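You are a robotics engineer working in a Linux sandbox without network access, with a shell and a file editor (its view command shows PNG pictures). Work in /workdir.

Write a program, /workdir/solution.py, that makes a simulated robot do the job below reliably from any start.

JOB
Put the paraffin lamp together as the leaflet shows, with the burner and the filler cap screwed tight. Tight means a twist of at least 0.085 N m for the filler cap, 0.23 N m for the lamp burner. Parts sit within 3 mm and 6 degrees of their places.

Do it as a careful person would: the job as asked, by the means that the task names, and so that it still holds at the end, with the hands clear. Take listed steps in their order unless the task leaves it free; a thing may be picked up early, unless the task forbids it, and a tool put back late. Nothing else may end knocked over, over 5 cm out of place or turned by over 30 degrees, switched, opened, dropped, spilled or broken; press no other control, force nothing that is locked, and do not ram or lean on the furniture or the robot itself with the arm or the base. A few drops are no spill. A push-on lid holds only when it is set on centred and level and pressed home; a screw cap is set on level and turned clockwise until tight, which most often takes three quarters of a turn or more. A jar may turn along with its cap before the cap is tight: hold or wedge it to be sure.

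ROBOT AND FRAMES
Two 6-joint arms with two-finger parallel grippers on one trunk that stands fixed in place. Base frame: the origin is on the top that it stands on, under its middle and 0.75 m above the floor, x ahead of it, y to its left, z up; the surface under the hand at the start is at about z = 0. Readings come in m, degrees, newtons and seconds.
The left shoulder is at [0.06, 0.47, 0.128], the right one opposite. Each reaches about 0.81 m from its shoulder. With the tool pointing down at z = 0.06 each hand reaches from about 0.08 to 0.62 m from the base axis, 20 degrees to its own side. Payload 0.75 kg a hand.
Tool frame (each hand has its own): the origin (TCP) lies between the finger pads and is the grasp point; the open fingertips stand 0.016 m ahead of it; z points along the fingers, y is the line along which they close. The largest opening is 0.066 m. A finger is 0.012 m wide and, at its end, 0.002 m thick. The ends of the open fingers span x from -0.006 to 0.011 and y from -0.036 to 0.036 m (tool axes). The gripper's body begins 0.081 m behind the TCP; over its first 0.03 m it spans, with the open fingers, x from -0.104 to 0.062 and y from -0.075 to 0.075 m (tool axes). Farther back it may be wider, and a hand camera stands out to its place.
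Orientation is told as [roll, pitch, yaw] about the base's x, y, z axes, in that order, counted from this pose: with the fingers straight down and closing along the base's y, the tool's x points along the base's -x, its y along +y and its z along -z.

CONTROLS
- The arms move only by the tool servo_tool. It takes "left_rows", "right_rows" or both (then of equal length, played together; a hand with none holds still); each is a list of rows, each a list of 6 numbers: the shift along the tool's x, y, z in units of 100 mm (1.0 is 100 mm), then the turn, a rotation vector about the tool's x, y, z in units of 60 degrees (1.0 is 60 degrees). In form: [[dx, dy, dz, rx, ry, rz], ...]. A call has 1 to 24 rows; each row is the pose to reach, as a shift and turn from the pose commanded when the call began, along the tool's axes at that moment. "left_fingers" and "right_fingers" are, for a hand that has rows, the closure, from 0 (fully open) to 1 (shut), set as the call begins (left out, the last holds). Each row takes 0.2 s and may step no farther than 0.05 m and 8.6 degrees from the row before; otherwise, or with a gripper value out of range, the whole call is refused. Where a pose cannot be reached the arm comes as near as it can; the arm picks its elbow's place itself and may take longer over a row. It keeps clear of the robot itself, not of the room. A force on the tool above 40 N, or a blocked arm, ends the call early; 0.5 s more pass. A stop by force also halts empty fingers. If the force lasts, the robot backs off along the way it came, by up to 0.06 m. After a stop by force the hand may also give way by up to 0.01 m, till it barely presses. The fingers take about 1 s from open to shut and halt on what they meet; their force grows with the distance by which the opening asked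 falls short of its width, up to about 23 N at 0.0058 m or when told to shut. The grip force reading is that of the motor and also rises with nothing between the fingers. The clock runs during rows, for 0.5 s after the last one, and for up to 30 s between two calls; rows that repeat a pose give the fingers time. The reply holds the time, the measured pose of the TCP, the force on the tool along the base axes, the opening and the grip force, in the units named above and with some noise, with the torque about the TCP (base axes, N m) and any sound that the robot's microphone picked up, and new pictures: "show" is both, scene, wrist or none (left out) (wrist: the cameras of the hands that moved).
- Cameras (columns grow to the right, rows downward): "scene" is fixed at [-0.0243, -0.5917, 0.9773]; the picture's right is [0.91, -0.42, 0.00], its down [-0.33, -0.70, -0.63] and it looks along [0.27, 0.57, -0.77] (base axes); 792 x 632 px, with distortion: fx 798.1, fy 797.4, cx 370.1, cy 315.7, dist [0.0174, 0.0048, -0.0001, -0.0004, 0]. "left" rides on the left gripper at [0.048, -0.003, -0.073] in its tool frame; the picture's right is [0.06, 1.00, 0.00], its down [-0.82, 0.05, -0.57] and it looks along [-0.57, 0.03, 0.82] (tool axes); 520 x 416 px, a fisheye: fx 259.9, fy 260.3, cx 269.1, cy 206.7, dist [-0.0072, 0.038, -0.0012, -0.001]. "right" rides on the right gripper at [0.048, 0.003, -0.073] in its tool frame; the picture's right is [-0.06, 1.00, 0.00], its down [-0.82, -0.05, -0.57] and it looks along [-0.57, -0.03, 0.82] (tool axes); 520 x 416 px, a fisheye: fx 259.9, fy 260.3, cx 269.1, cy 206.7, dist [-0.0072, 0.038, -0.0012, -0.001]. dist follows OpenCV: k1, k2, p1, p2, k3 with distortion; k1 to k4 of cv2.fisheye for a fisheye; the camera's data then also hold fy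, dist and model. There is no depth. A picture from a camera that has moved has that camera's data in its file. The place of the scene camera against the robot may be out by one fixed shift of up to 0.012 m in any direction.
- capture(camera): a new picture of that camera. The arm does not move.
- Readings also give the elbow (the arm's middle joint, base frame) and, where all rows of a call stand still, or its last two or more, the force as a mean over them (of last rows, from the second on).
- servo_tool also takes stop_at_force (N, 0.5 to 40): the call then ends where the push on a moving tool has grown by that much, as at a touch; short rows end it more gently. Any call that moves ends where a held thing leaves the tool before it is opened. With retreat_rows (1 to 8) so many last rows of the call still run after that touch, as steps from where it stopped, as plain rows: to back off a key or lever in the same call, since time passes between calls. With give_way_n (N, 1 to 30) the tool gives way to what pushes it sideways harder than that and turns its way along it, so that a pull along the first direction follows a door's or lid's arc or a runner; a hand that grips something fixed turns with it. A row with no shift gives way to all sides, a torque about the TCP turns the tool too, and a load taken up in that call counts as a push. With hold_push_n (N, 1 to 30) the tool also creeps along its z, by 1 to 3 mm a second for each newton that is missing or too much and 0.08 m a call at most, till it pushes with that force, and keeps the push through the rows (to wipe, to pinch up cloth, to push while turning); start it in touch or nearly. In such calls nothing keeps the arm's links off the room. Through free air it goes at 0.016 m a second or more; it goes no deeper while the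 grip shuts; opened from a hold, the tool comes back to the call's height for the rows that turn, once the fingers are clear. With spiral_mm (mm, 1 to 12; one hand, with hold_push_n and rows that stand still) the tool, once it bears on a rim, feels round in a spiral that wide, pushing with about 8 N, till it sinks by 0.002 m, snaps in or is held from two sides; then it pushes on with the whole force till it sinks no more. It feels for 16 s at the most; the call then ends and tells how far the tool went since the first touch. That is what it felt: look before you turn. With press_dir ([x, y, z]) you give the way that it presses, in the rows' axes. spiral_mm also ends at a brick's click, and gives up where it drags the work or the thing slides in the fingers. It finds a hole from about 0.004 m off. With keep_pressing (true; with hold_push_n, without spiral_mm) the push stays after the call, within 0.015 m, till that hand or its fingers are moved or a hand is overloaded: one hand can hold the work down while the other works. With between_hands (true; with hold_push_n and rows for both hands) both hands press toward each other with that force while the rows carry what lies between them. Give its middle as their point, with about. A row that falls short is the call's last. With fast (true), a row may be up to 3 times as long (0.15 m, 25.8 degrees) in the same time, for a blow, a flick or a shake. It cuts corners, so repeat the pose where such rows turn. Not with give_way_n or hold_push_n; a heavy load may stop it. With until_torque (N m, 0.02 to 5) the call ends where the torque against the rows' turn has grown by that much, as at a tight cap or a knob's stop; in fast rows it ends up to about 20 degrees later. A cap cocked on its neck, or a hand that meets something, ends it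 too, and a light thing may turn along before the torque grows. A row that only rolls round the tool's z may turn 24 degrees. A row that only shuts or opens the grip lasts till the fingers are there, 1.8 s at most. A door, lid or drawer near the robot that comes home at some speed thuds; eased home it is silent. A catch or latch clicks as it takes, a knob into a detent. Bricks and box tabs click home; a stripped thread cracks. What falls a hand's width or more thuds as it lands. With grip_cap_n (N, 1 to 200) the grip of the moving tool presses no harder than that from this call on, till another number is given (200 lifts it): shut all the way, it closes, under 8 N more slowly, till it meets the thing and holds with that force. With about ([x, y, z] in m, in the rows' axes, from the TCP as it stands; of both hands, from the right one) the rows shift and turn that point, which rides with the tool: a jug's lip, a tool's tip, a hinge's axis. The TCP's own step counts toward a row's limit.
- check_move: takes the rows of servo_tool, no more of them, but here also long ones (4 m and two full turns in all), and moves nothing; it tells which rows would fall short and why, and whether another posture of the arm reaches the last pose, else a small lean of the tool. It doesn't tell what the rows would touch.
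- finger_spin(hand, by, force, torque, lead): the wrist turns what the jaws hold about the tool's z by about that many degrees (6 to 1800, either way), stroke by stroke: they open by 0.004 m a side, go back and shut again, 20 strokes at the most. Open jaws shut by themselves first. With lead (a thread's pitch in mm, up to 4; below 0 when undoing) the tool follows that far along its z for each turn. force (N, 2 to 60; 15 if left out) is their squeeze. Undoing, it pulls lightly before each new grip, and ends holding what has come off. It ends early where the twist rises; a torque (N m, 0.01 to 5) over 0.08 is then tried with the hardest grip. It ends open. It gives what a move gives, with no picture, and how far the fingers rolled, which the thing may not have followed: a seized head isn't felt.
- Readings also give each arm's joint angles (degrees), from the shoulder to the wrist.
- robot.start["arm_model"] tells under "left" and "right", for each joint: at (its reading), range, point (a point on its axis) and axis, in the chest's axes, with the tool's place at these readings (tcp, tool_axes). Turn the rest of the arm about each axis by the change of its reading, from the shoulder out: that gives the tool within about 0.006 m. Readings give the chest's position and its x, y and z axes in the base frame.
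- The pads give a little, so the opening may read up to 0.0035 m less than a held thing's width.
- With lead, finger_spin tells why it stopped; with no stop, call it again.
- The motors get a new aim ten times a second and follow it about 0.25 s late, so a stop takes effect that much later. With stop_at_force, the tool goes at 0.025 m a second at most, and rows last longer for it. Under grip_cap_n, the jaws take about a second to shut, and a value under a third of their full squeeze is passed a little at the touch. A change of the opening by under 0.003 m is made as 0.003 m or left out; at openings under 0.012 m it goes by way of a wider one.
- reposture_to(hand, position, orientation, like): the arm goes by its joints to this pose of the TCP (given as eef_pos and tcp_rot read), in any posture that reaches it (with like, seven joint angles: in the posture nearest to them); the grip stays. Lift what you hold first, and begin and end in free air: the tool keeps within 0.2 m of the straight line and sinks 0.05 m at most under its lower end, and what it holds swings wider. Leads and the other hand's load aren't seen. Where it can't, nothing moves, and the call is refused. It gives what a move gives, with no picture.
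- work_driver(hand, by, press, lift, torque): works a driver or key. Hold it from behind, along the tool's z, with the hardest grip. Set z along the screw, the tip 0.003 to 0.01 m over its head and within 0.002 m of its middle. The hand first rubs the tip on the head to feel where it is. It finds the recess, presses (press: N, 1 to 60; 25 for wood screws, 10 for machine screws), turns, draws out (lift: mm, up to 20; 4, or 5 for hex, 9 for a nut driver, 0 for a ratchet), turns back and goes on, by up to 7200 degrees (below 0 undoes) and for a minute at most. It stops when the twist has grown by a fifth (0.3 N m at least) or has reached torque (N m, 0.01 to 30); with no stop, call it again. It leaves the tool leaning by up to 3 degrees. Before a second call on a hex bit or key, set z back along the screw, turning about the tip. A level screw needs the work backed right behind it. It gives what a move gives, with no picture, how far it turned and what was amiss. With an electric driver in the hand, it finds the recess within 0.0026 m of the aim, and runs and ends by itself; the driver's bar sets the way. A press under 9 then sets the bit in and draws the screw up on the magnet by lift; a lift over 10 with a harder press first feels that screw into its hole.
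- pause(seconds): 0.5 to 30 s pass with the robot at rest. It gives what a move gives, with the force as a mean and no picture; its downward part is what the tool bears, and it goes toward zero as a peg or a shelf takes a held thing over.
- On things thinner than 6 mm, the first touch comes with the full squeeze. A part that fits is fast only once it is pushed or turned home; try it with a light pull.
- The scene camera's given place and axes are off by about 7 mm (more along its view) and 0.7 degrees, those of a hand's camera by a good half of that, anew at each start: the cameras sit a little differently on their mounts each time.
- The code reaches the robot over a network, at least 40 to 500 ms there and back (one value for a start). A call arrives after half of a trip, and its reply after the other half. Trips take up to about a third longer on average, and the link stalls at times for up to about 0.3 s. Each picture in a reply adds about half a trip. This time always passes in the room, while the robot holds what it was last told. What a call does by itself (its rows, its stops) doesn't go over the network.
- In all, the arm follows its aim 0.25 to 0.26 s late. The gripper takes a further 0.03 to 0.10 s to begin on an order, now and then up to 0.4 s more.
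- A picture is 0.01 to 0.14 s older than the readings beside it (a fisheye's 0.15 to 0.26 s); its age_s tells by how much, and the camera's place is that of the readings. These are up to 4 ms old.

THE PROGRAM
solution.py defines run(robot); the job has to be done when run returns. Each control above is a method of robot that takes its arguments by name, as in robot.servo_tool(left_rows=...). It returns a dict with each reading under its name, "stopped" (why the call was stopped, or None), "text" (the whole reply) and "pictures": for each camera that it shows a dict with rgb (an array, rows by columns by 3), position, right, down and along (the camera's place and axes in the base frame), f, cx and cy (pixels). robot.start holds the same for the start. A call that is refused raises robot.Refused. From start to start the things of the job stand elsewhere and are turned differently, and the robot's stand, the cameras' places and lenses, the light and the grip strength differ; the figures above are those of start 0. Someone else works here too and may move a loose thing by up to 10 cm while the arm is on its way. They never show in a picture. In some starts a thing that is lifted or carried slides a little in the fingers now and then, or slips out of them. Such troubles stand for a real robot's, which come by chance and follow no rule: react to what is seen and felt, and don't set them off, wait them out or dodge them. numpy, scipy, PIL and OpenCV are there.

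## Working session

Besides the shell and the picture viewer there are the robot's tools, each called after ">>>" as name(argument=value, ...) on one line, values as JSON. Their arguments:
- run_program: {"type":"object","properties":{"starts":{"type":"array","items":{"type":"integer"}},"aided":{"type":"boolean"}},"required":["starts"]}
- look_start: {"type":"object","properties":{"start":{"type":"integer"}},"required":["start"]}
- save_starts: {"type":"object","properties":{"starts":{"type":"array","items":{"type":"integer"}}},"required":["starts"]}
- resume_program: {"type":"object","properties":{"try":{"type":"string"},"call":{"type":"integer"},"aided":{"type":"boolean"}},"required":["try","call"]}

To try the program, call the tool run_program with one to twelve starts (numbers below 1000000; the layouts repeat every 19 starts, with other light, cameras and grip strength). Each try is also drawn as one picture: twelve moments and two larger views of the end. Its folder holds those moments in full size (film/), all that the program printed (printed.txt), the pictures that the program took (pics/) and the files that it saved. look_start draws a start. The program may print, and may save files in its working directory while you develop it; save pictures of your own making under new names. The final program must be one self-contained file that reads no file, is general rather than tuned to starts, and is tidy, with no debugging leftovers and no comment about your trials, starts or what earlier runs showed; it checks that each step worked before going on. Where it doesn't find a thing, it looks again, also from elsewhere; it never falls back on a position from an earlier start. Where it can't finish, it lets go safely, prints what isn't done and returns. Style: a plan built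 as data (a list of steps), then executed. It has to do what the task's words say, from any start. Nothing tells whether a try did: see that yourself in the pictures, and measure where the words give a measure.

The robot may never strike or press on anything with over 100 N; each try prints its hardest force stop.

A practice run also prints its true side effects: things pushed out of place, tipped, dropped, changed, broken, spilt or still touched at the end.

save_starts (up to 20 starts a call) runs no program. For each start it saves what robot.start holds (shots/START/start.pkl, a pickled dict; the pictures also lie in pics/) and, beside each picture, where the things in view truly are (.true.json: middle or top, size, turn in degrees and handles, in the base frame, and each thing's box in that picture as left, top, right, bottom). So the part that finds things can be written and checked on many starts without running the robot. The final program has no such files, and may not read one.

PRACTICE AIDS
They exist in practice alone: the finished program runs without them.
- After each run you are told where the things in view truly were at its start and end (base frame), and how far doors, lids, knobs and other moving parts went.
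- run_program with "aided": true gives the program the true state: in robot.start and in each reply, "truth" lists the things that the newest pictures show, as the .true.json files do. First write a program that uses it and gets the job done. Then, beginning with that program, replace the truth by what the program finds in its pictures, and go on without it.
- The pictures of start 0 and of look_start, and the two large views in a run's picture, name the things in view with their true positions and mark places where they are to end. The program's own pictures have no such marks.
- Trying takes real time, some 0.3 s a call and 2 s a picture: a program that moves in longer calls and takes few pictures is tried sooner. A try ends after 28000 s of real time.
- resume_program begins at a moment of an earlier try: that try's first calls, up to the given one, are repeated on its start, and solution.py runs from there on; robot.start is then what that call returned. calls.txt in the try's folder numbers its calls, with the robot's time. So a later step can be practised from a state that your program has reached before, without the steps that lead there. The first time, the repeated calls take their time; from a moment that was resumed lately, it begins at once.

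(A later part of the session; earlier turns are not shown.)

View /workdir/runs/047_start307/film.png

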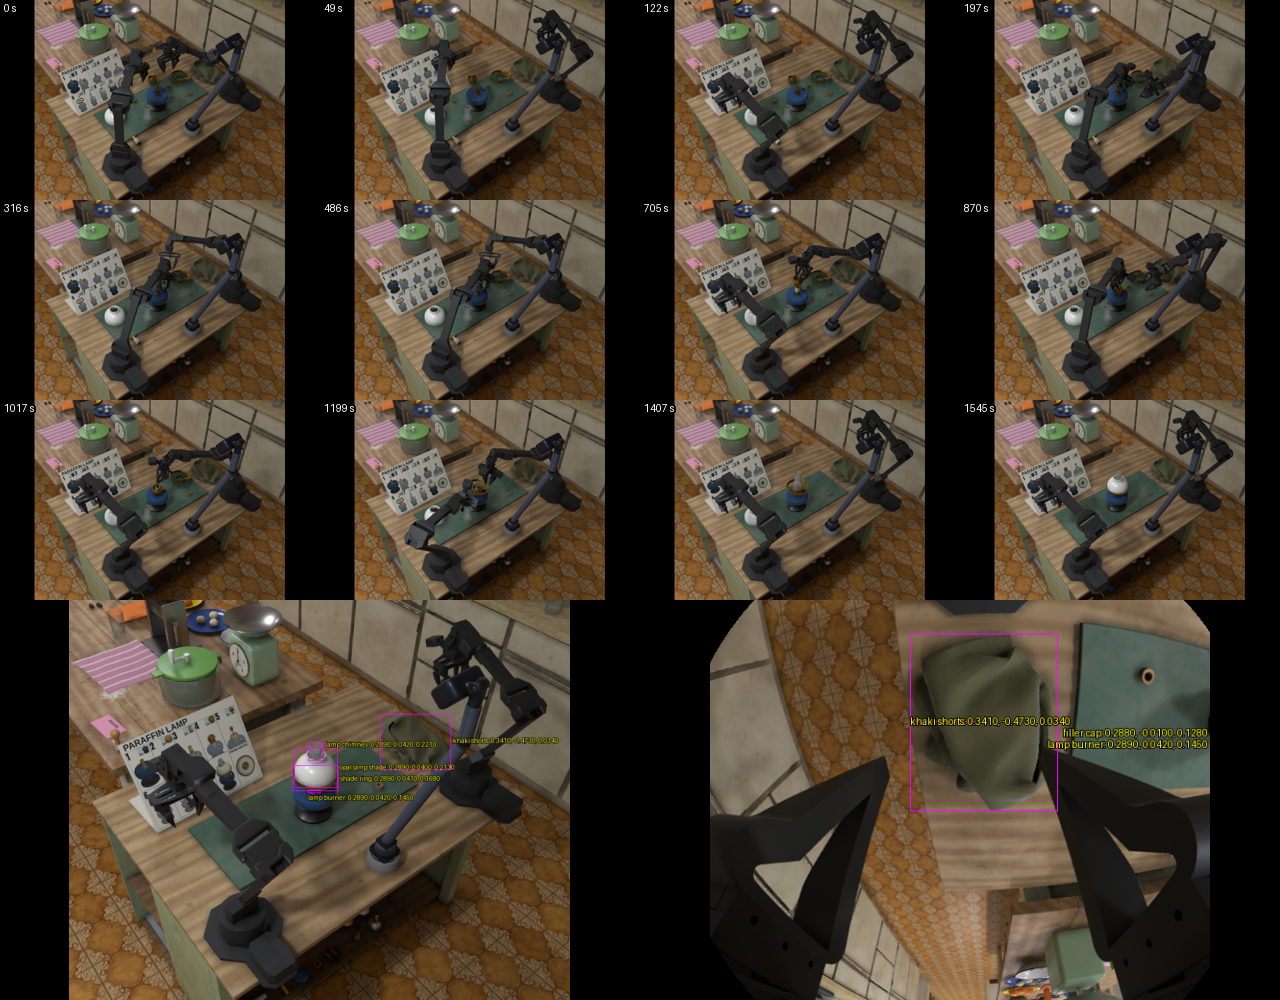

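```bash
cd /workdir; ls runs/047_start307; cat dev/tight.py; head -c 1500 runs/047_start307/calls.txt
```

```text
calls.txt
film
film.png
pics
printed.txt
solution.py
"""python3 dev/tight.py RUN..: per screw step: strokes, true turn, last readings, final height"""
import sys, re, glob
for d in [x for a in sys.argv[1:] for x in sorted(glob.glob('runs/' + a + '*'))]:
    out, T, Y, h = [], [], [], None
    for l in open(d + '/log.txt'):
        if 'STROKE' in l: T, Y = [], []
        m = re.search(r'see (filler|burner).*yaw (\S+)', l)
        if m: Y.append(float(m.group(2)))
        m = re.search(r'misfit at 0 \[\s*(\S+)\s+(\S+)', l)
        if m: h = m.group(2)
        if ' TW ' in l: T.append([x.split(':') for x in l.split('TW')[1].split()])
        if 'JOINED filler' in l or 'JOINED burner' in l:
            turn = sum((a - b + 20) % 360 - 20 for a, b in zip(Y, Y[1:]))
            out.append('n%d true%.0f h%s end %s max%.2f' % (len(T), turn, h, '/'.join('%d' % round(100 * float(s[-1][1])) for s in T[-4:]), max(float(x[1]) for s in T for x in s)))
    print(d[5:], *out, sep=' | ')
1 0.9 s reposture_to
2 2.0 s reposture_to
3 6.9 s servo_tool
4 11.7 s servo_tool
5 17.3 s servo_tool
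6 22.9 s servo_tool
7 28.3 s servo_tool
8 28.6 s capture
9 29.6 s capture
10 34.4 s servo_tool
11 38.6 s servo_tool
12 38.9 s capture
13 44.4 s servo_tool
14 44.7 s capture
15 49.4 s servo_tool
16 49.7 s capture
17 55.6 s servo_tool
18 61.0 s servo_tool
19 61.3 s capture
20 66.1 s servo_tool
21 70.2 s servo_tool
22 70.5 s capture
23 75.8 s servo_tool
24 76.1 s capture
25 80.8 s servo_tool
26 81.1 s capture
27 86.8 s servo_tool
28 92.2 s servo_tool
29 122.5 s capture
30 128.7 s servo_tool
31 133.7 s servo_tool
32 134.1 s capture
33 138.7 s servo_tool
34 139.0 s capture
35 141.5 s servo_tool
36 144.1 s servo_tool
37 146.9 s servo_tool
38 147.2 s capture
39 151.4 s servo_tool
40 155.0 s servo_tool
41 155.3 s capture
42 155.8 s capture
43 162.6 s servo_tool
44 167.8 s servo_tool
45 173.0 s servo_tool
46 173.4 s capture
47 173.8 s capture
48 176.3 s servo_tool
49 176.6 s capture
50 177.0 s capture
51 180.1 s servo_tool
52 181.3 s servo_tool
53 182.5 s servo_tool
54 183.8 s servo_tool
55 185.1 s servo_tool
56 186.3 s servo_tool
57 187.6 s servo_tool
58 188.8 s servo_tool
59 191.0 s servo_tool
60 191.3 s capture
61 191.7 s capture
62 193.4 s servo_tool
63 194.6 s servo_tool
64 197.2 s servo_tool
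65 197.6 s capture
66 198.0 s capture
67 199.7 s servo_tool
68 201.4 s servo_tool
69 203.6 s servo_tool
70 206.2 s servo_tool
71 206.6 s capture
72 207.0 s capture
73 213.2 s servo_tool
74 21
```

>>> run_program(starts=[313,314,315,316,317,318,319,320,321])

```text
start 313: the program ran to its end; ended at 1354 s after 697 calls; force stops 0; side effects: none; picture: runs/048_start313/film.png
truly, at the start (base frame, m): round wick middle [0.145, 0.191, 0.027], turned 18.0 degrees; flame spreader middle [0.425, -0.309, 0.03], turned -114.0 degrees; shade ring middle [0.448, -0.174, 0.026], turned 48.0 degrees; lamp chimney middle [0.234, 0.293, 0.079], turned -37.0 degrees; opal lamp shade middle [0.39, 0.246, 0.052], turned -80.0 degrees; filler cap middle [0.4, 0.08, 0.019], turned 113.0 degrees; lamp burner middle [0.242, -0.297, 0.037], turned -2.0 degrees; lamp font middle [0.29, 0.04, 0.095], turned -90.0 degrees; lamp board middle [0.32, 0.04, 0.012], turned -90.0 degrees; paraffin lamp leaflet middle [0.602, 0.307, 0.133], turned -85.0 degrees; khaki shorts middle [0.341, -0.473, 0.034], its own corners (two of the hem, then the upper outer ends) [[0.351, -0.428, 0.001], [0.222, -0.437, 0.001], [0.223, -0.541, 0.006], [0.371, -0.567, 0.002]], the middle of its top edge [0.265, -0.494, 0.001], 18% lying open
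truly, at the end (base frame, m): shade ring middle [0.29, 0.041, 0.168], turned 132.0 degrees; lamp chimney middle [0.289, 0.041, 0.221], turned -44.0 degrees; opal lamp shade middle [0.289, 0.04, 0.213], turned -82.0 degrees; filler cap middle [0.289, -0.01, 0.128], turned 144.0 degrees; lamp burner middle [0.29, 0.041, 0.145], turned 31.0 degrees; khaki shorts middle [0.341, -0.473, 0.034], its own corners (two of the hem, then the upper outer ends) [[0.351, -0.428, 0.001], [0.222, -0.437, 0.001], [0.223, -0.541, 0.006], [0.371, -0.567, 0.002]], the middle of its top edge [0.265, -0.494, 0.001], 18% lying open; paraffin lamp leaflet middle [0.602, 0.307, 0.133], turned -85.0 degrees
filler cap: tight at 0.13 N m after 730 degrees
filler cap: in place within 0.5 mm and 0.6 degrees
wick: in place within 0.5 mm and 1.3 degrees
burner: tight at 0.38 N m after 731 degrees
burner: in place within 0.5 mm and 0.5 degrees
flame spreader: in place within 1.3 mm and 0.5 degrees
shade ring: in place within 0.3 mm and 0.6 degrees
chimney: in place within 1.1 mm and 0.1 degrees
shade: in place within 1.4 mm and 0.2 degrees
The lamp is put together.

start 314: the program ran to its end; ended at 1745 s after 801 calls; force stops 0; side effects: none; picture: runs/048_start314/film.png
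truly, at the start (base frame, m): round wick middle [0.141, 0.236, 0.027], turned 33.0 degrees; flame spreader middle [0.418, 0.105, 0.03], turned 151.0 degrees; shade ring middle [0.42, -0.2, 0.026], turned -12.0 degrees; lamp chimney middle [0.594, 0.002, 0.026], turned 77.0 degrees; opal lamp shade middle [0.351, 0.348, 0.052], turned 178.0 degrees; filler cap middle [0.178, 0.181, 0.019], turned -117.0 degrees; lamp burner middle [0.151, 0.055, 0.032], turned 101.0 degrees; khaki shorts middle [0.341, -0.424, 0.034], its own corners (two of the hem, then the upper outer ends) [[0.351, -0.378, 0.001], [0.222, -0.387, 0.001], [0.223, -0.491, 0.006], [0.371, -0.517, 0.002]], the middle of its top edge [0.265, -0.444, 0.001], 18% lying open; lamp font middle [0.29, 0.09, 0.095], turned -90.0 degrees; lamp board middle [0.32, 0.09, 0.012], turned -90.0 degrees; paraffin lamp leaflet middle [0.599, 0.375, 0.133], turned -86.0 degrees
truly, at the end (base frame, m): shade ring middle [0.289, 0.091, 0.168], turned 33.0 degrees; lamp chimney middle [0.289, 0.092, 0.221], turned 120.0 degrees; opal lamp shade middle [0.29, 0.09, 0.213], turned 163.0 degrees; filler cap middle [0.289, 0.04, 0.128], turned 29.0 degrees; khaki shorts middle [0.341, -0.424, 0.034], its own corners (two of the hem, then the upper outer ends) [[0.351, -0.378, 0.001], [0.222, -0.387, 0.001], [0.223, -0.491, 0.006], [0.371, -0.517, 0.002]], the middle of its top edge [0.265, -0.444, 0.001], 18% lying open; paraffin lamp leaflet middle [0.599, 0.375, 0.133], turned -86.0 degrees
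filler cap: tight at 0.17 N m after 770 degrees
filler cap: in place within 0.6 mm and 0.0 degrees
wick: in place within 1.4 mm and 1.5 degrees
burner: tight at 0.42 N m after 737 degrees
burner: in place within 0.8 mm and 0.5 degrees
flame spreader: in place within 3.2 mm and 1.0 degrees
shade ring: in place within 0.5 mm and 0.2 degrees
chimney: the right arm stopped: stopped in row 10 (right hand): the held thing left the tool; the commanded pose is now the measured one
chimney: in place within 1.3 mm and 0.2 degrees
shade: the shade isn't where it should be
shade: in place within 1.3 mm and 0.4 degrees
The lamp is put together.

start 315: the program ran to its end; ended at 1591 s after 805 calls; force stops 0; side effects: none; picture: runs/048_start315/film.png
truly, at the start (base frame, m): round wick middle [0.227, 0.393, 0.039], turned -29.0 degrees; flame spreader middle [0.286, -0.272, 0.03], turned 39.0 degrees; shade ring middle [0.412, -0.267, 0.026], turned 77.0 degrees; lamp chimney middle [0.388, 0.225, 0.079], turned -165.0 degrees; opal lamp shade middle [0.261, 0.267, 0.052], turned -77.0 degrees; filler cap middle [0.186, 0.136, 0.019], turned 24.0 degrees; lamp burner middle [0.177, -0.132, 0.037], turned -111.0 degrees; lamp font middle [0.29, 0.04, 0.095], turned -90.0 degrees; lamp board middle [0.32, 0.04, 0.012], turned -90.0 degrees; paraffin lamp leaflet middle [0.591, 0.298, 0.133], turned -90.0 degrees
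truly, at the end (base frame, m): shade ring middle [0.289, 0.042, 0.168], turned 135.0 degrees; lamp chimney middle [0.288, 0.042, 0.221], turned 173.0 degrees; opal lamp shade middle [0.289, 0.042, 0.213], turned -69.0 degrees; filler cap middle [0.287, -0.01, 0.128], turned 26.0 degrees; lamp burner middle [0.288, 0.043, 0.145], turned -115.0 degrees; khaki shorts middle [0.341, -0.473, 0.034], its own corners (two of the hem, then the upper outer ends) [[0.351, -0.428, 0.001], [0.222, -0.437, 0.001], [0.223, -0.541, 0.006], [0.371, -0.567, 0.002]], the middle of its top edge [0.265, -0.494, 0.001], 18% lying open; paraffin lamp leaflet middle [0.591, 0.298, 0.133], turned -90.0 degrees
filler cap: tight at 0.13 N m after 730 degrees
filler cap: in place within 0.6 mm and 0.3 degrees
wick: in place within 0.6 mm and 1.4 degrees
burner: the left arm stopped: stopped in row 6 (left hand): the held thing left the tool; the commanded pose is now the measured one
burner: tight at 0.51 N m after 730 degrees
burner: in place within 0.4 mm and 0.6 degrees
flame spreader: in place within 1.0 mm and 0.5 degrees
shade ring: in place within 0.7 mm and 0.5 degrees
chimney: in place within 0.7 mm and 0.4 degrees
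shade: in place within 1.3 mm and 0.4 degrees
The lamp is put together.

start 316: the program ran to its end; ended at 1380 s after 694 calls; force stops 0; side effects: none; picture: runs/048_start316/film.png
truly, at the start (base frame, m): round wick middle [0.127, -0.071, 0.015], turned 89.0 degrees; flame spreader middle [0.323, -0.093, 0.03], turned 156.0 degrees; shade ring middle [0.442, -0.173, 0.026], turned 72.0 degrees; lamp chimney middle [0.141, 0.264, 0.067], turned 131.0 degrees; opal lamp shade middle [0.344, 0.291, 0.052], turned -180.0 degrees; filler cap middle [0.415, 0.104, 0.019], turned 16.0 degrees; lamp burner middle [0.151, -0.24, 0.032], turned 105.0 degrees; lamp font middle [0.29, 0.04, 0.095], turned -90.0 degrees; lamp board middle [0.32, 0.04, 0.012], turned -90.0 degrees; khaki shorts middle [0.341, -0.474, 0.034], its own corners (two of the hem, then the upper outer ends) [[0.351, -0.428, 0.001], [0.222, -0.437, 0.001], [0.223, -0.541, 0.006], [0.371, -0.567, 0.002]], the middle of its top edge [0.265, -0.494, 0.001], 18% lying open; paraffin lamp leaflet middle [0.615, 0.295, 0.133], turned -87.0 degrees
truly, at the end (base frame, m): shade ring middle [0.289, 0.042, 0.168], turned 141.0 degrees; lamp chimney middle [0.289, 0.042, 0.221], turned 144.0 degrees; opal lamp shade middle [0.29, 0.041, 0.213], turned 128.0 degrees; filler cap middle [0.288, -0.01, 0.128], turned 41.0 degrees; lamp burner middle [0.288, 0.042, 0.145], turned -28.0 degrees; khaki shorts middle [0.341, -0.474, 0.034], its own corners (two of the hem, then the upper outer ends) [[0.351, -0.428, 0.001], [0.222, -0.437, 0.001], [0.223, -0.541, 0.006], [0.371, -0.567, 0.002]], the middle of its top edge [0.265, -0.494, 0.001], 18% lying open
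filler cap: tight at 0.23 N m after 750 degrees
filler cap: in place within 0.4 mm and 0.6 degrees
wick: in place within 0.6 mm and 0.1 degrees
burner: tight at 0.41 N m after 737 degrees
burner: in place within 0.1 mm and 0.5 degrees
flame spreader: in place within 1.1 mm and 0.7 degrees
shade ring: in place within 0.4 mm and 0.7 degrees
chimney: in place within 0.5 mm and 0.5 degrees
shade: in place within 1.5 mm and 0.5 degrees
The lamp is put together.

start 317: the program ran to its end; ended at 1726 s after 789 calls; force stops 0; side effects: none; picture: runs/048_start317/film.png
truly, at the start (base frame, m): round wick middle [0.12, -0.043, 0.015], turned 92.0 degrees; flame spreader middle [0.183, -0.184, 0.03], turned 103.0 degrees; shade ring middle [0.465, -0.098, 0.026], turned -90.0 degrees; lamp chimney middle [0.43, 0.042, 0.079], turned 46.0 degrees; opal lamp shade middle [0.33, 0.376, 0.052], turned 154.0 degrees; filler cap middle [0.192, 0.37, 0.019], turned 130.0 degrees; lamp burner middle [0.17, 0.177, 0.037], turned -143.0 degrees; lamp font middle [0.29, 0.04, 0.095], turned -90.0 degrees; khaki shorts middle [0.341, -0.474, 0.034], its own corners (two of the hem, then the upper outer ends) [[0.351, -0.428, 0.001], [0.222, -0.437, 0.001], [0.223, -0.541, 0.006], [0.371, -0.567, 0.002]], the middle of its top edge [0.265, -0.494, 0.001], 18% lying open; lamp board middle [0.32, 0.04, 0.012], turned -90.0 degrees; paraffin lamp leaflet middle [0.61, 0.329, 0.133], turned -86.0 degrees
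truly, at the end (base frame, m): shade ring middle [0.289, 0.041, 0.168], turned -84.0 degrees; lamp chimney middle [0.29, 0.041, 0.221], turned 59.0 degrees; opal lamp shade middle [0.289, 0.042, 0.213], turned 104.0 degrees; filler cap middle [0.288, -0.011, 0.128], turned -85.0 degrees; lamp burner middle [0.289, 0.042, 0.145], turned -138.0 degrees; khaki shorts middle [0.341, -0.474, 0.034], its own corners (two of the hem, then the upper outer ends) [[0.351, -0.428, 0.001], [0.222, -0.437, 0.001], [0.223, -0.541, 0.006], [0.371, -0.567, 0.002]], the middle of its top edge [0.265, -0.494, 0.001], 18% lying open; paraffin lamp leaflet middle [0.61, 0.329, 0.133], turned -86.0 degrees
filler cap: tight at 0.13 N m after 792 degrees
filler cap: in place within 0.5 mm and 0.2 degrees
wick: in place within 0.4 mm and 0.2 degrees
burner: tight at 0.37 N m after 730 degrees
burner: in place within 0.5 mm and 0.6 degrees
flame spreader: in place within 1.0 mm and 1.1 degrees
shade ring: in place within 1.5 mm and 0.6 degrees
chimney: in place within 0.9 mm and 0.2 degrees
shade: in place within 2.3 mm and 0.4 degrees
The lamp is put together.

start 318: the program ran to its end; ended at 1261 s after 716 calls; force stops 0; side effects: none; picture: runs/048_start318/film.png
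truly, at the start (base frame, m): round wick middle [0.191, 0.381, 0.039], turned 119.0 degrees; flame spreader middle [0.416, -0.264, 0.03], turned 15.0 degrees; shade ring middle [0.411, -0.101, 0.026], turned 134.0 degrees; lamp chimney middle [0.24, 0.274, 0.079], turned 36.0 degrees; opal lamp shade middle [0.38, 0.36, 0.052], turned -90.0 degrees; filler cap middle [0.177, 0.055, 0.019], turned 174.0 degrees; lamp burner middle [0.227, -0.07, 0.037], turned 29.0 degrees; khaki shorts middle [0.341, -0.424, 0.034], its own corners (two of the hem, then the upper outer ends) [[0.351, -0.378, 0.001], [0.222, -0.387, 0.001], [0.223, -0.491, 0.006], [0.371, -0.517, 0.002]], the middle of its top edge [0.265, -0.444, 0.001], 18% lying open; paraffin lamp leaflet middle [0.614, 0.371, 0.133], turned -85.0 degrees; lamp font middle [0.29, 0.09, 0.095], turned -90.0 degrees; lamp board middle [0.32, 0.09, 0.012], turned -90.0 degrees
truly, at the end (base frame, m): shade ring middle [0.29, 0.09, 0.168], turned -170.0 degrees; lamp chimney middle [0.289, 0.09, 0.221], turned 16.0 degrees; opal lamp shade middle [0.289, 0.091, 0.213], turned -137.0 degrees; filler cap middle [0.289, 0.039, 0.128], turned 180.0 degrees; lamp burner middle [0.29, 0.09, 0.145], turned 45.0 degrees; khaki shorts middle [0.341, -0.424, 0.034], its own corners (two of the hem, then the upper outer ends) [[0.351, -0.378, 0.001], [0.222, -0.387, 0.001], [0.223, -0.491, 0.006], [0.371, -0.517, 0.002]], the middle of its top edge [0.265, -0.444, 0.001], 18% lying open; paraffin lamp leaflet middle [0.614, 0.371, 0.133], turned -85.0 degrees
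filler cap: tight at 0.14 N m after 727 degrees
filler cap: in place within 0.8 mm and 0.3 degrees
wick: in place within 1.5 mm and 1.7 degrees
burner: tight at 0.40 N m after 731 degrees
burner: in place within 0.6 mm and 0.3 degrees
flame spreader: in place within 1.6 mm and 0.6 degrees
shade ring: in place within 0.9 mm and 0.6 degrees
chimney: in place within 1.0 mm and 0.2 degrees
shade: in place within 2.0 mm and 0.3 degrees
The lamp is put together.

start 319: the program ran to its end; ended at 1486 s after 701 calls; force stops 0; side effects: none; picture: runs/048_start319/film.png
truly, at the start (base frame, m): round wick middle [0.333, -0.059, 0.039], turned 60.0 degrees; flame spreader middle [0.187, -0.028, 0.03], turned 55.0 degrees; shade ring middle [0.459, -0.086, 0.026], turned -87.0 degrees; lamp chimney middle [0.385, 0.225, 0.079], turned -90.0 degrees; opal lamp shade middle [0.377, 0.454, 0.052], turned -43.0 degrees; filler cap middle [0.246, 0.388, 0.019], turned 113.0 degrees; lamp burner middle [0.154, 0.223, 0.032], turned -163.0 degrees; khaki shorts middle [0.341, -0.424, 0.034], its own corners (two of the hem, then the upper outer ends) [[0.351, -0.378, 0.001], [0.222, -0.387, 0.001], [0.223, -0.491, 0.006], [0.371, -0.517, 0.002]], the middle of its top edge [0.265, -0.444, 0.001], 18% lying open; lamp font middle [0.29, 0.09, 0.095], turned -90.0 degrees; lamp board middle [0.32, 0.09, 0.012], turned -90.0 degrees; paraffin lamp leaflet middle [0.608, 0.35, 0.133], turned -83.0 degrees
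truly, at the end (base frame, m): shade ring middle [0.29, 0.089, 0.168], turned -51.0 degrees; lamp chimney middle [0.289, 0.09, 0.221], turned -107.0 degrees; opal lamp shade middle [0.289, 0.09, 0.213], turned -104.0 degrees; filler cap middle [0.289, 0.038, 0.128], turned 78.0 degrees; lamp burner middle [0.289, 0.09, 0.145], turned -61.0 degrees; khaki shorts middle [0.341, -0.424, 0.034], its own corners (two of the hem, then the upper outer ends) [[0.351, -0.378, 0.001], [0.222, -0.387, 0.001], [0.223, -0.491, 0.006], [0.371, -0.517, 0.002]], the middle of its top edge [0.265, -0.444, 0.001], 18% lying open; paraffin lamp leaflet middle [0.608, 0.35, 0.133], turned -83.0 degrees
filler cap: tight at 0.18 N m after 730 degrees
filler cap: in place within 0.5 mm and 0.4 degrees
wick: in place within 0.7 mm and 1.4 degrees
burner: tight at 0.33 N m after 737 degrees
burner: in place within 0.5 mm and 0.6 degrees
flame spreader: in place within 0.5 mm and 1.4 degrees
shade ring: in place within 0.7 mm and 0.6 degrees
chimney: in place within 0.9 mm and 0.4 degrees
shade: in place within 1.2 mm and 0.2 degrees
The lamp is put together.

start 320: the program ran to its end; ended at 1443 s after 715 calls; force stops 0; side effects: none; picture: runs/048_start320/film.png
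truly, at the start (base frame, m): round wick middle [0.125, 0.16, 0.015], turned -88.0 degrees; flame spreader middle [0.412, -0.089, 0.03], turned 27.0 degrees; shade ring middle [0.433, -0.231, 0.026], turned 116.0 degrees; lamp chimney middle [0.357, 0.199, 0.079], turned 89.0 degrees; opal lamp shade middle [0.35, 0.402, 0.052], turned -93.0 degrees; filler cap middle [0.418, 0.277, 0.019], turned -155.0 degrees; lamp burner middle [0.268, -0.259, 0.037], turned 149.0 degrees; lamp font middle [0.29, 0.04, 0.095], turned -90.0 degrees; lamp board middle [0.32, 0.04, 0.012], turned -90.0 degrees; paraffin lamp leaflet middle [0.627, 0.288, 0.133], turned -91.0 degrees
truly, at the end (base frame, m): shade ring middle [0.289, 0.041, 0.168], turned -169.0 degrees; lamp chimney middle [0.289, 0.041, 0.221], turned 77.0 degrees; opal lamp shade middle [0.29, 0.039, 0.213], turned -159.0 degrees; filler cap middle [0.289, -0.01, 0.128], turned -68.0 degrees; lamp burner middle [0.289, 0.043, 0.145], turned -176.0 degrees; khaki shorts middle [0.341, -0.473, 0.034], its own corners (two of the hem, then the upper outer ends) [[0.351, -0.428, 0.001], [0.222, -0.437, 0.001], [0.223, -0.541, 0.006], [0.371, -0.567, 0.002]], the middle of its top edge [0.265, -0.494, 0.001], 18% lying open
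filler cap: tight at 0.22 N m after 741 degrees
filler cap: in place within 0.5 mm and 0.4 degrees
wick: in place within 0.5 mm and 1.0 degrees
burner: the burner has moved
burner: tight at 0.39 N m after 744 degrees
burner: in place within 0.4 mm and 0.5 degrees
flame spreader: in place within 1.2 mm and 0.9 degrees
shade ring: in place within 0.5 mm and 0.7 degrees
chimney: in place within 0.9 mm and 0.5 degrees
shade: in place within 1.7 mm and 0.4 degrees
The lamp is put together.

start 321: the program ran to its end; ended at 2376 s after 928 calls; force stops 0; side effects: ww lamp chimney broken; picture: runs/048_start321/film.png
truly, at the start (base frame, m): round wick middle [0.265, 0.36, 0.039], turned 149.0 degrees; flame spreader middle [0.46, 0.043, 0.03], turned 15.0 degrees; shade ring middle [0.482, -0.168, 0.023], turned -120.0 degrees; lamp chimney middle [0.058, 0.117, 0.026], turned -82.0 degrees; opal lamp shade middle [0.38, 0.36, 0.052], turned -90.0 degrees; filler cap middle [0.141, 0.123, 0.007], turned 168.0 degrees; lamp burner middle [0.322, -0.106, 0.037], turned 175.0 degrees; lamp font middle [0.29, 0.09, 0.095], turned -90.0 degrees; lamp board middle [0.32, 0.09, 0.012], turned -90.0 degrees; paraffin lamp leaflet middle [0.609, 0.39, 0.133], turned -83.0 degrees; khaki shorts middle [0.341, -0.423, 0.034], its own corners (two of the hem, then the upper outer ends) [[0.351, -0.378, 0.001], [0.222, -0.387, 0.001], [0.223, -0.491, 0.006], [0.371, -0.517, 0.002]], the middle of its top edge [0.265, -0.444, 0.001], 18% lying open
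truly, at the end (base frame, m): round wick middle [0.29, 0.091, 0.147], turned 136.0 degrees; flame spreader middle [0.29, 0.091, 0.175], turned -5.0 degrees; shade ring middle [0.29, 0.091, 0.168], turned -46.0 degrees; opal lamp shade middle [0.38, 0.36, 0.052], turned -90.0 degrees; filler cap middle [0.289, 0.039, 0.128], turned -158.0 degrees; lamp burner middle [0.29, 0.092, 0.145], turned 162.0 degrees; khaki shorts middle [0.341, -0.423, 0.034], its own corners (two of the hem, then the upper outer ends) [[0.351, -0.378, 0.001], [0.222, -0.387, 0.001], [0.223, -0.491, 0.006], [0.371, -0.517, 0.002]], the middle of its top edge [0.265, -0.444, 0.001], 18% lying open; paraffin lamp leaflet middle [0.609, 0.39, 0.133], turned -83.0 degrees
filler cap: tight at 0.28 N m after 741 degrees
filler cap: in place within 0.8 mm and 0.4 degrees
wick: in place within 0.6 mm and 1.9 degrees
burner: tight at 0.37 N m after 737 degrees
burner: in place within 0.6 mm and 0.4 degrees
flame spreader: in place within 0.9 mm and 0.9 degrees
shade ring: in place within 1.5 mm and 0.8 degrees
chimney: the left arm stopped: stopped in row 10 (left hand): the held thing left the tool; the commanded pose is now the measured one
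chimney: the chimney is not in sight
chimney: the chimney is not in sight
chimney: the chimney is not in sight
chimney: the chimney is not in sight
chimney: the chimney is not in sight
Not done: put on the chimney
Not done: put on the shade
```

```bash
cd /workdir && python3 dev/tight.py 042 045 046
```

```text
042_start208 | n10 true718 h0.6 end 3/15/16/19 max0.19 | n5 true727 h0. end 11/38/42/46 max0.46
042_start215 | n12 true735 h0.5 end 6/19/20/18 max0.20 | n5 true717 h0.2 end 6/45/45/46 max0.46
042_start217 | n11 true735 h0.4 end 10/19/23/28 max0.28 | n5 true735 h0.2 end 10/47/42/49 max0.49
042_start218 | n11 true734 h0.4 end 9/20/16/18 max0.20 | n5 true735 h0.1 end 3/45/62/95 max0.95
042_start220 | n10 true720 h0.4 end 7/19/19/20 max0.20 | n5 true732 h0.2 end 9/37/46/46 max0.46
042_start227 | n12 true738 h0.2 end 17/18/30/23 max0.30 | n5 true715 h0. end 4/47/38/38 max0.47
045_start245 | n11 true735 h0.2 end 4/22/15/21 max0.22 | n5 true732 h0.2 end 7/40/46/42 max0.46
045_start247 | n10 true719 h0.7 end 7/17/17/19 max0.19 | n5 true731 h0.3 end 7/47/44/46 max0.47
045_start249 | n11 true734 h0.9 end 10/14/19/19 max0.19 | n5 true713 h0.3 end 7/40/41/42 max0.42
045_start250 | n11 true735 h0.9 end 8/17/18/26 max0.26 | n5 true715 h0.1 end 9/37/45/44 max0.45
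045_start252 | n11 true735 h0.4 end 12/27/22/23 max0.27 | n5 true716 h-0. end 7/38/43/48 max0.48
045_start254 | n10 true732 h0.4 end 5/16/20/18 max0.20 | n5 true728 h0.2 end 3/39/42/46 max0.46
045_start257 | n10 true714 h0.8 end 2/15/21/19 max0.21 | n5 true717 h0.2 end 11/40/46/49 max0.49
045_start259 | n12 true732 h0.8 end 19/15/18/16 max0.19 | n5 true731 h0.1 end 8/45/49/48 max0.49
046_start236 | n11 true736 h0.3 end 12/38/25/22 max0.38 | n5 true716 h0.3 end 6/44/48/46 max0.48
046_start239 | n10 true717 h0.3 end 1/16/19/24 max0.24 | n5 true734 h0.3 end 9/46/62/41 max0.62
046_start246 | n12 true736 h0.6 end 22/31/29/29 max0.31 | n5 true735 h0.2 end 7/37/51/42 max0.51
046_start248 | n10 true720 h0.4 end 5/20/17/31 max0.31 | n5 true731 h0.1 end 7/37/49/42 max0.49
046_start251 | n10 true721 h0.5 end 6/17/17/19 max0.19 | n5 true718 h0.1 end 5/43/47/52 max0.52
046_start253 | n11 true720 h0.3 end 15/29/19/19 max0.29 | n5 true720 h0.3 end 8/43/43/45 max0.45
046_start255 | n11 true718 h0.6 end 4/19/23/18 max0.23 | n5 true735 h0. end 5/48/43/45 max0.48
046_start256 | n10 true730 h0.6 end 5/16/18/17 max0.18 | n5 true733 h0.1 end 8/47/51/45 max0.51
```

View /workdir/runs/048_start321/film.png

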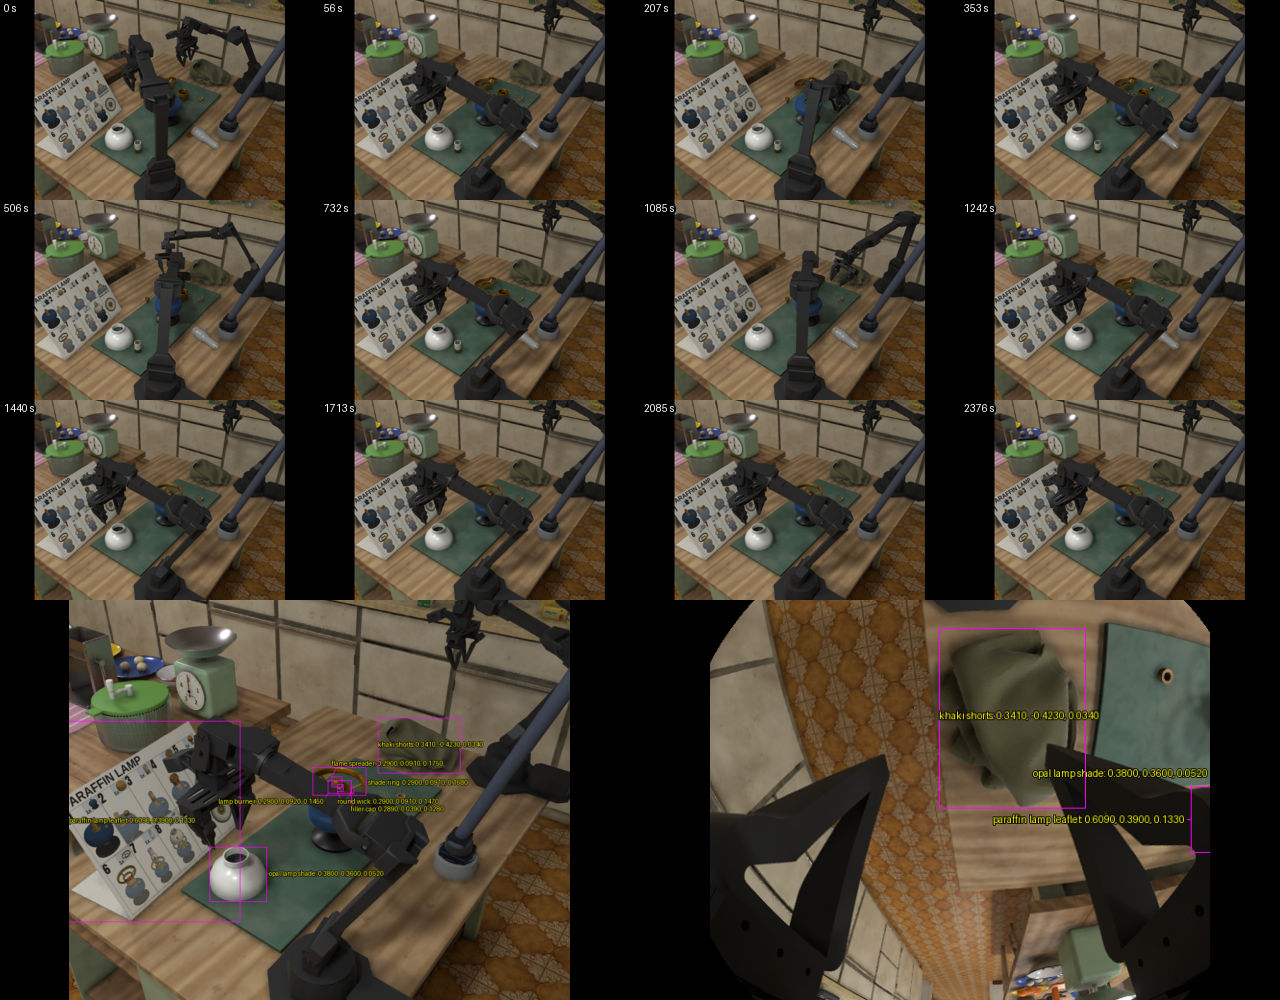

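```bash
cd /workdir; cat dev/near.py; grep -n -v -E "s (servo_tool|capture)$" runs/048_start321/calls.txt | tail -30; ls runs/048_start321/pics | tail -5
```

```text
"""dev/near.py RUN call n_before n_after : montage of the pictures around a call of a clean run"""
import sys, glob, re, os
sys.path.insert(0,'dev'); from mont import mont
d='runs/'+sys.argv[1]; call=int(sys.argv[2])
k=sum(1 for l in open(d+'/calls.txt') if 'capture' in l and int(l.split()[0])<=call)
F=sorted(glob.glob(d+'/pics/*.png'),key=lambda f:int(os.path.basename(f).split('_')[0]))[3:]
import cv2,numpy as np
sel=F[max(k-int(sys.argv[3]),0):k+int(sys.argv[4])]
ims=[]
for f in sel:
    i=cv2.imread(f)
    i=cv2.resize(i,(520,416),interpolation=cv2.INTER_AREA) if 'scene' in f else i[::-1,::-1].copy()
    cv2.putText(i,os.path.basename(f),(3,18),0,0.7,(0,255,255),1); ims.append(i)
mont(ims,'tmp/a.png',4,float(sys.argv[5]) if len(sys.argv)>5 else .75,False,.7)
1:1 1.0 s reposture_to
2:2 2.0 s reposture_to
682:682 1419.0 s reposture_to
683:683 1419.9 s reposture_to
684:684 1420.8 s reposture_to
735:735 1627.0 s reposture_to
736:736 1628.0 s reposture_to
783:783 1815.8 s reposture_to
784:784 1816.7 s reposture_to
831:831 2001.4 s reposture_to
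832:832 2002.4 s reposture_to
879:879 2188.3 s reposture_to
880:880 2189.2 s reposture_to
927:927 2375.1 s reposture_to
928:928 2376.0 s reposture_to
966_right.png
968_right.json
968_right.png
971_right.json
971_right.png
```

```bash
cd /workdir && sed -n 660,690p runs/048_start321/calls.txt | tr '\n' ';'; python3 dev/near.py 048_start321 682 5 3 0.75
```

```text
660 1350.1 s capture;661 1350.4 s capture;662 1355.7 s servo_tool;663 1360.4 s servo_tool;664 1364.9 s servo_tool;665 1369.1 s servo_tool;666 1372.9 s servo_tool;667 1376.8 s servo_tool;668 1377.1 s capture;669 1384.3 s servo_tool;670 1388.9 s servo_tool;671 1393.4 s servo_tool;672 1397.9 s servo_tool;673 1398.1 s capture;674 1401.7 s servo_tool;675 1405.0 s servo_tool;676 1405.2 s capture;677 1408.0 s servo_tool;678 1410.5 s servo_tool;679 1413.2 s servo_tool;680 1413.5 s capture;681 1418.1 s servo_tool;682 1419.0 s reposture_to;683 1419.9 s reposture_to;684 1420.8 s reposture_to;685 1423.6 s servo_tool;686 1429.0 s servo_tool;687 1434.3 s servo_tool;688 1439.4 s servo_tool;689 1439.6 s capture;690 1440.0 s capture;
```

View /workdir/tmp/a.png

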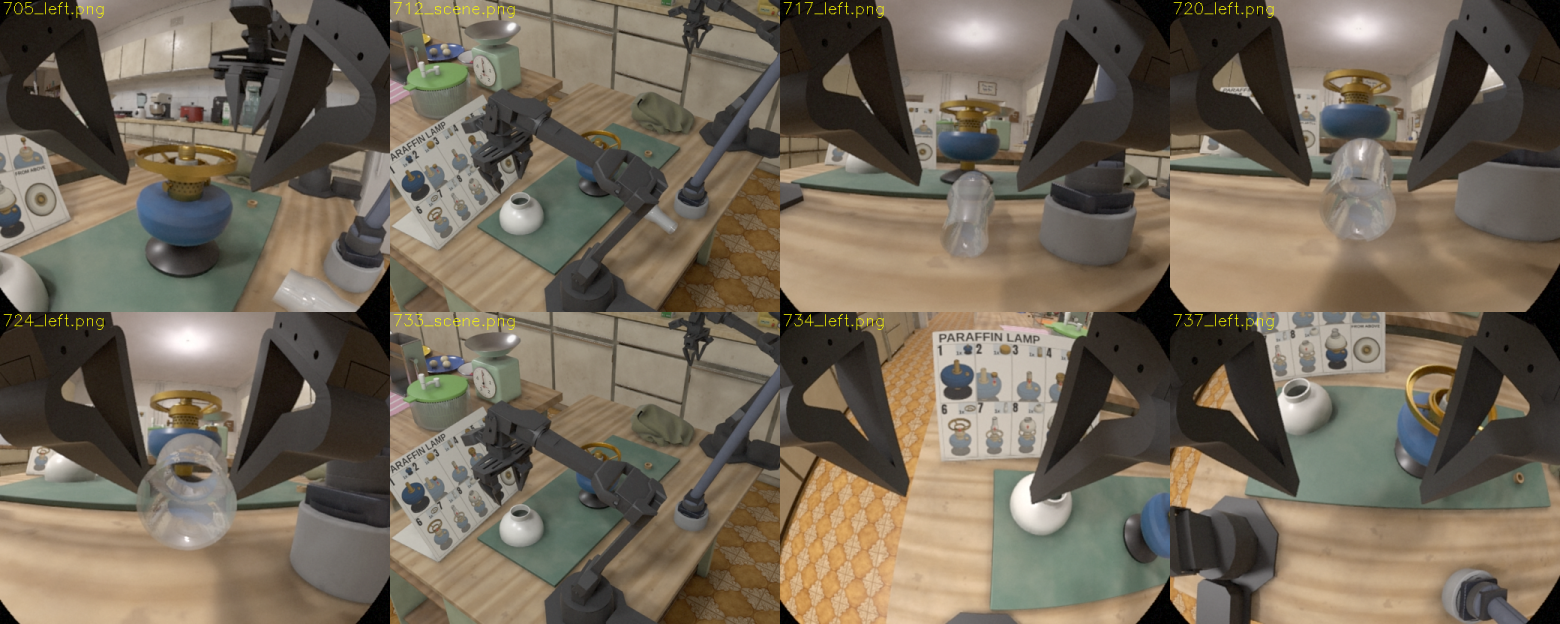

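```bash
cd /workdir && cat > solution.py <<'EOF'
def run(robot):
    s = robot.start
    print({k: v for k, v in s.items() if k not in ("pictures", "arm_model", "truth")}.get("text", "")[:1500])
    for cam in ("left", "scene", "right"):
        r = robot.capture(camera=cam)
        print(cam, [t for t in (r.get("truth") or []) if "chim" in str(t)])
    r = robot.pause(seconds=1)
    print(r["text"][:900])
EOF
```

```text
(no output)
```

>>> resume_program(try="048_start321", call=681, aided=true)

```text
start 321: the program ran to its end; ended at 1421 s after 4 calls; force stops 0; side effects: ww lamp chimney broken; picture: runs/049_start321/film.png
truly, at the start (base frame, m): round wick middle [0.265, 0.36, 0.039], turned 149.0 degrees; flame spreader middle [0.46, 0.043, 0.03], turned 15.0 degrees; shade ring middle [0.482, -0.168, 0.023], turned -120.0 degrees; lamp chimney middle [0.058, 0.117, 0.026], turned -82.0 degrees; opal lamp shade middle [0.38, 0.36, 0.052], turned -90.0 degrees; filler cap middle [0.141, 0.123, 0.007], turned 168.0 degrees; lamp burner middle [0.322, -0.106, 0.037], turned 175.0 degrees; lamp font middle [0.29, 0.09, 0.095], turned -90.0 degrees; lamp board middle [0.32, 0.09, 0.012], turned -90.0 degrees; paraffin lamp leaflet middle [0.609, 0.39, 0.133], turned -83.0 degrees; khaki shorts middle [0.341, -0.423, 0.034], its own corners (two of the hem, then the upper outer ends) [[0.351, -0.378, 0.001], [0.222, -0.387, 0.001], [0.223, -0.491, 0.006], [0.371, -0.517, 0.002]], the middle of its top edge [0.265, -0.444, 0.001], 18% lying open
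truly, at the end (base frame, m): round wick middle [0.29, 0.091, 0.147], turned 136.0 degrees; flame spreader middle [0.29, 0.091, 0.175], turned -5.0 degrees; shade ring middle [0.29, 0.091, 0.168], turned -46.0 degrees; lamp chimney middle [-3.849, 2.436, -60.71], turned 106.0 degrees; opal lamp shade middle [0.38, 0.36, 0.052], turned -90.0 degrees; filler cap middle [0.289, 0.039, 0.128], turned -158.0 degrees; lamp burner middle [0.29, 0.092, 0.145], turned 162.0 degrees; khaki shorts middle [0.341, -0.423, 0.034], its own corners (two of the hem, then the upper outer ends) [[0.351, -0.378, 0.001], [0.222, -0.387, 0.001], [0.223, -0.491, 0.006], [0.371, -0.517, 0.002]], the middle of its top edge [0.265, -0.444, 0.001], 18% lying open; lamp font middle [0.289, 0.091, 0.095], turned -90.0 degrees; lamp board middle [0.32, 0.09, 0.012], turned -90.0 degrees
clock: 1418.1
left_eef_pos: [-0.1092, 0.1433, 0.1153]
left_tcp_rot: [-19.8, -33.1, -1.3]
left_ft_force: [0.9, 0.2, 0.2]
left_moment: [0.04, 0.06, 0.02]
left_opening: 0.0
left_gripper_force: 0.8
left_joint angles: [136.5, 9.5, 0.0, 108.6, -38.6, 74.8, 144.0]
left_elbow: [-0.0181, 0.3961, 0.414]
right_eef_pos: [0.2639, -0.4903, 0.311]
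right_tcp_rot: [2.7, -2.6, -2.1]
right_ft_force: [-0.3, -0.5, -1.6]
right_moment: [0.02, 0.0, -0.03]
right_opening: 0.0658
right_gripper_force: 0.0
right_joint angles: [-8.6, -28.2, 0.0, 100.8, 3.1, 105.2, -5.8]
right_elbow: [-0.028, -0.4569, 0.4209]
left joints allow a turn about the tool's z of: [320.0, -30.0]
chest position: [-0.0, -0.0001, 0.128]
chest axes: [[1.0, 0.0, 0.0], [0.0, 1.0, 0.0], [0.0, 0.0, 1.0]]
heard: crash
stopped in row 10 (left hand): the held thing left the tool; the commanded pose is now the measured one
left [{'name': 'lamp chimney', 'centre': [-3.849, 2.436, -60.71], 'size': [0.058, 0.055, 0.134], 'yaw': 106.0, 'tilt': 53, 'foot_top_z': [-60.782, -60.637]}]
scene [{'name': 'lamp chimney', 'centre': [-3.849, 2.436, -60.71], 'size': [0.058, 0.055, 0.134], 'yaw': 106.0, 'tilt': 53, 'foot_top_z': [-60.782, -60.637]}]
right [{'name': 'lamp chimney', 'centre': [-3.849, 2.436, -60.71], 'size': [0.058, 0.055, 0.134], 'yaw': 106.0, 'tilt': 53, 'foot_top_z': [-60.782, -60.637]}]
clock: 1420.7
left_eef_pos: [-0.1093, 0.1433, 0.1153]
left_tcp_rot: [-19.8, -33.1, -1.3]
left_ft_force: [0.7, -0.1, -0.3]
left_mean force: [0.48, 0.16, 0.42]
left_moment: [0.08, 0.04, 0.0]
left_opening: 0.0
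left_gripper_force: 1.0
left_joint angles: [136.5, 9.5, 0.0, 108.6, -38.6, 74.8, 144.0]
left_elbow: [-0.0181, 0.3961, 0.414]
right_eef_pos: [0.264, -0.4903, 0.311]
right_tcp_rot: [2.7, -2.6, -2.1]
right_ft_force: [-0.6, -0.3, -0.5]
right_mean force: [-0.4, 0.14, -0.51]
right_moment: [0.03, -0.01, 0.01]
right_opening: 0.0658
right_gripper_force: 0.1
right_joint angles: [-8.6, -28.2, 0.0, 100.8, 3.1, 105.2, -5.8]
right_elbow: [-0.028, -0.4569, 0.4209]
chest position: [-0.0, -0.0001, 0.128]
chest axes: [[1.0, 0.0, 0.0], [0.0, 1.0, 0.0], [0.0, 0.0, 1.0]]
```

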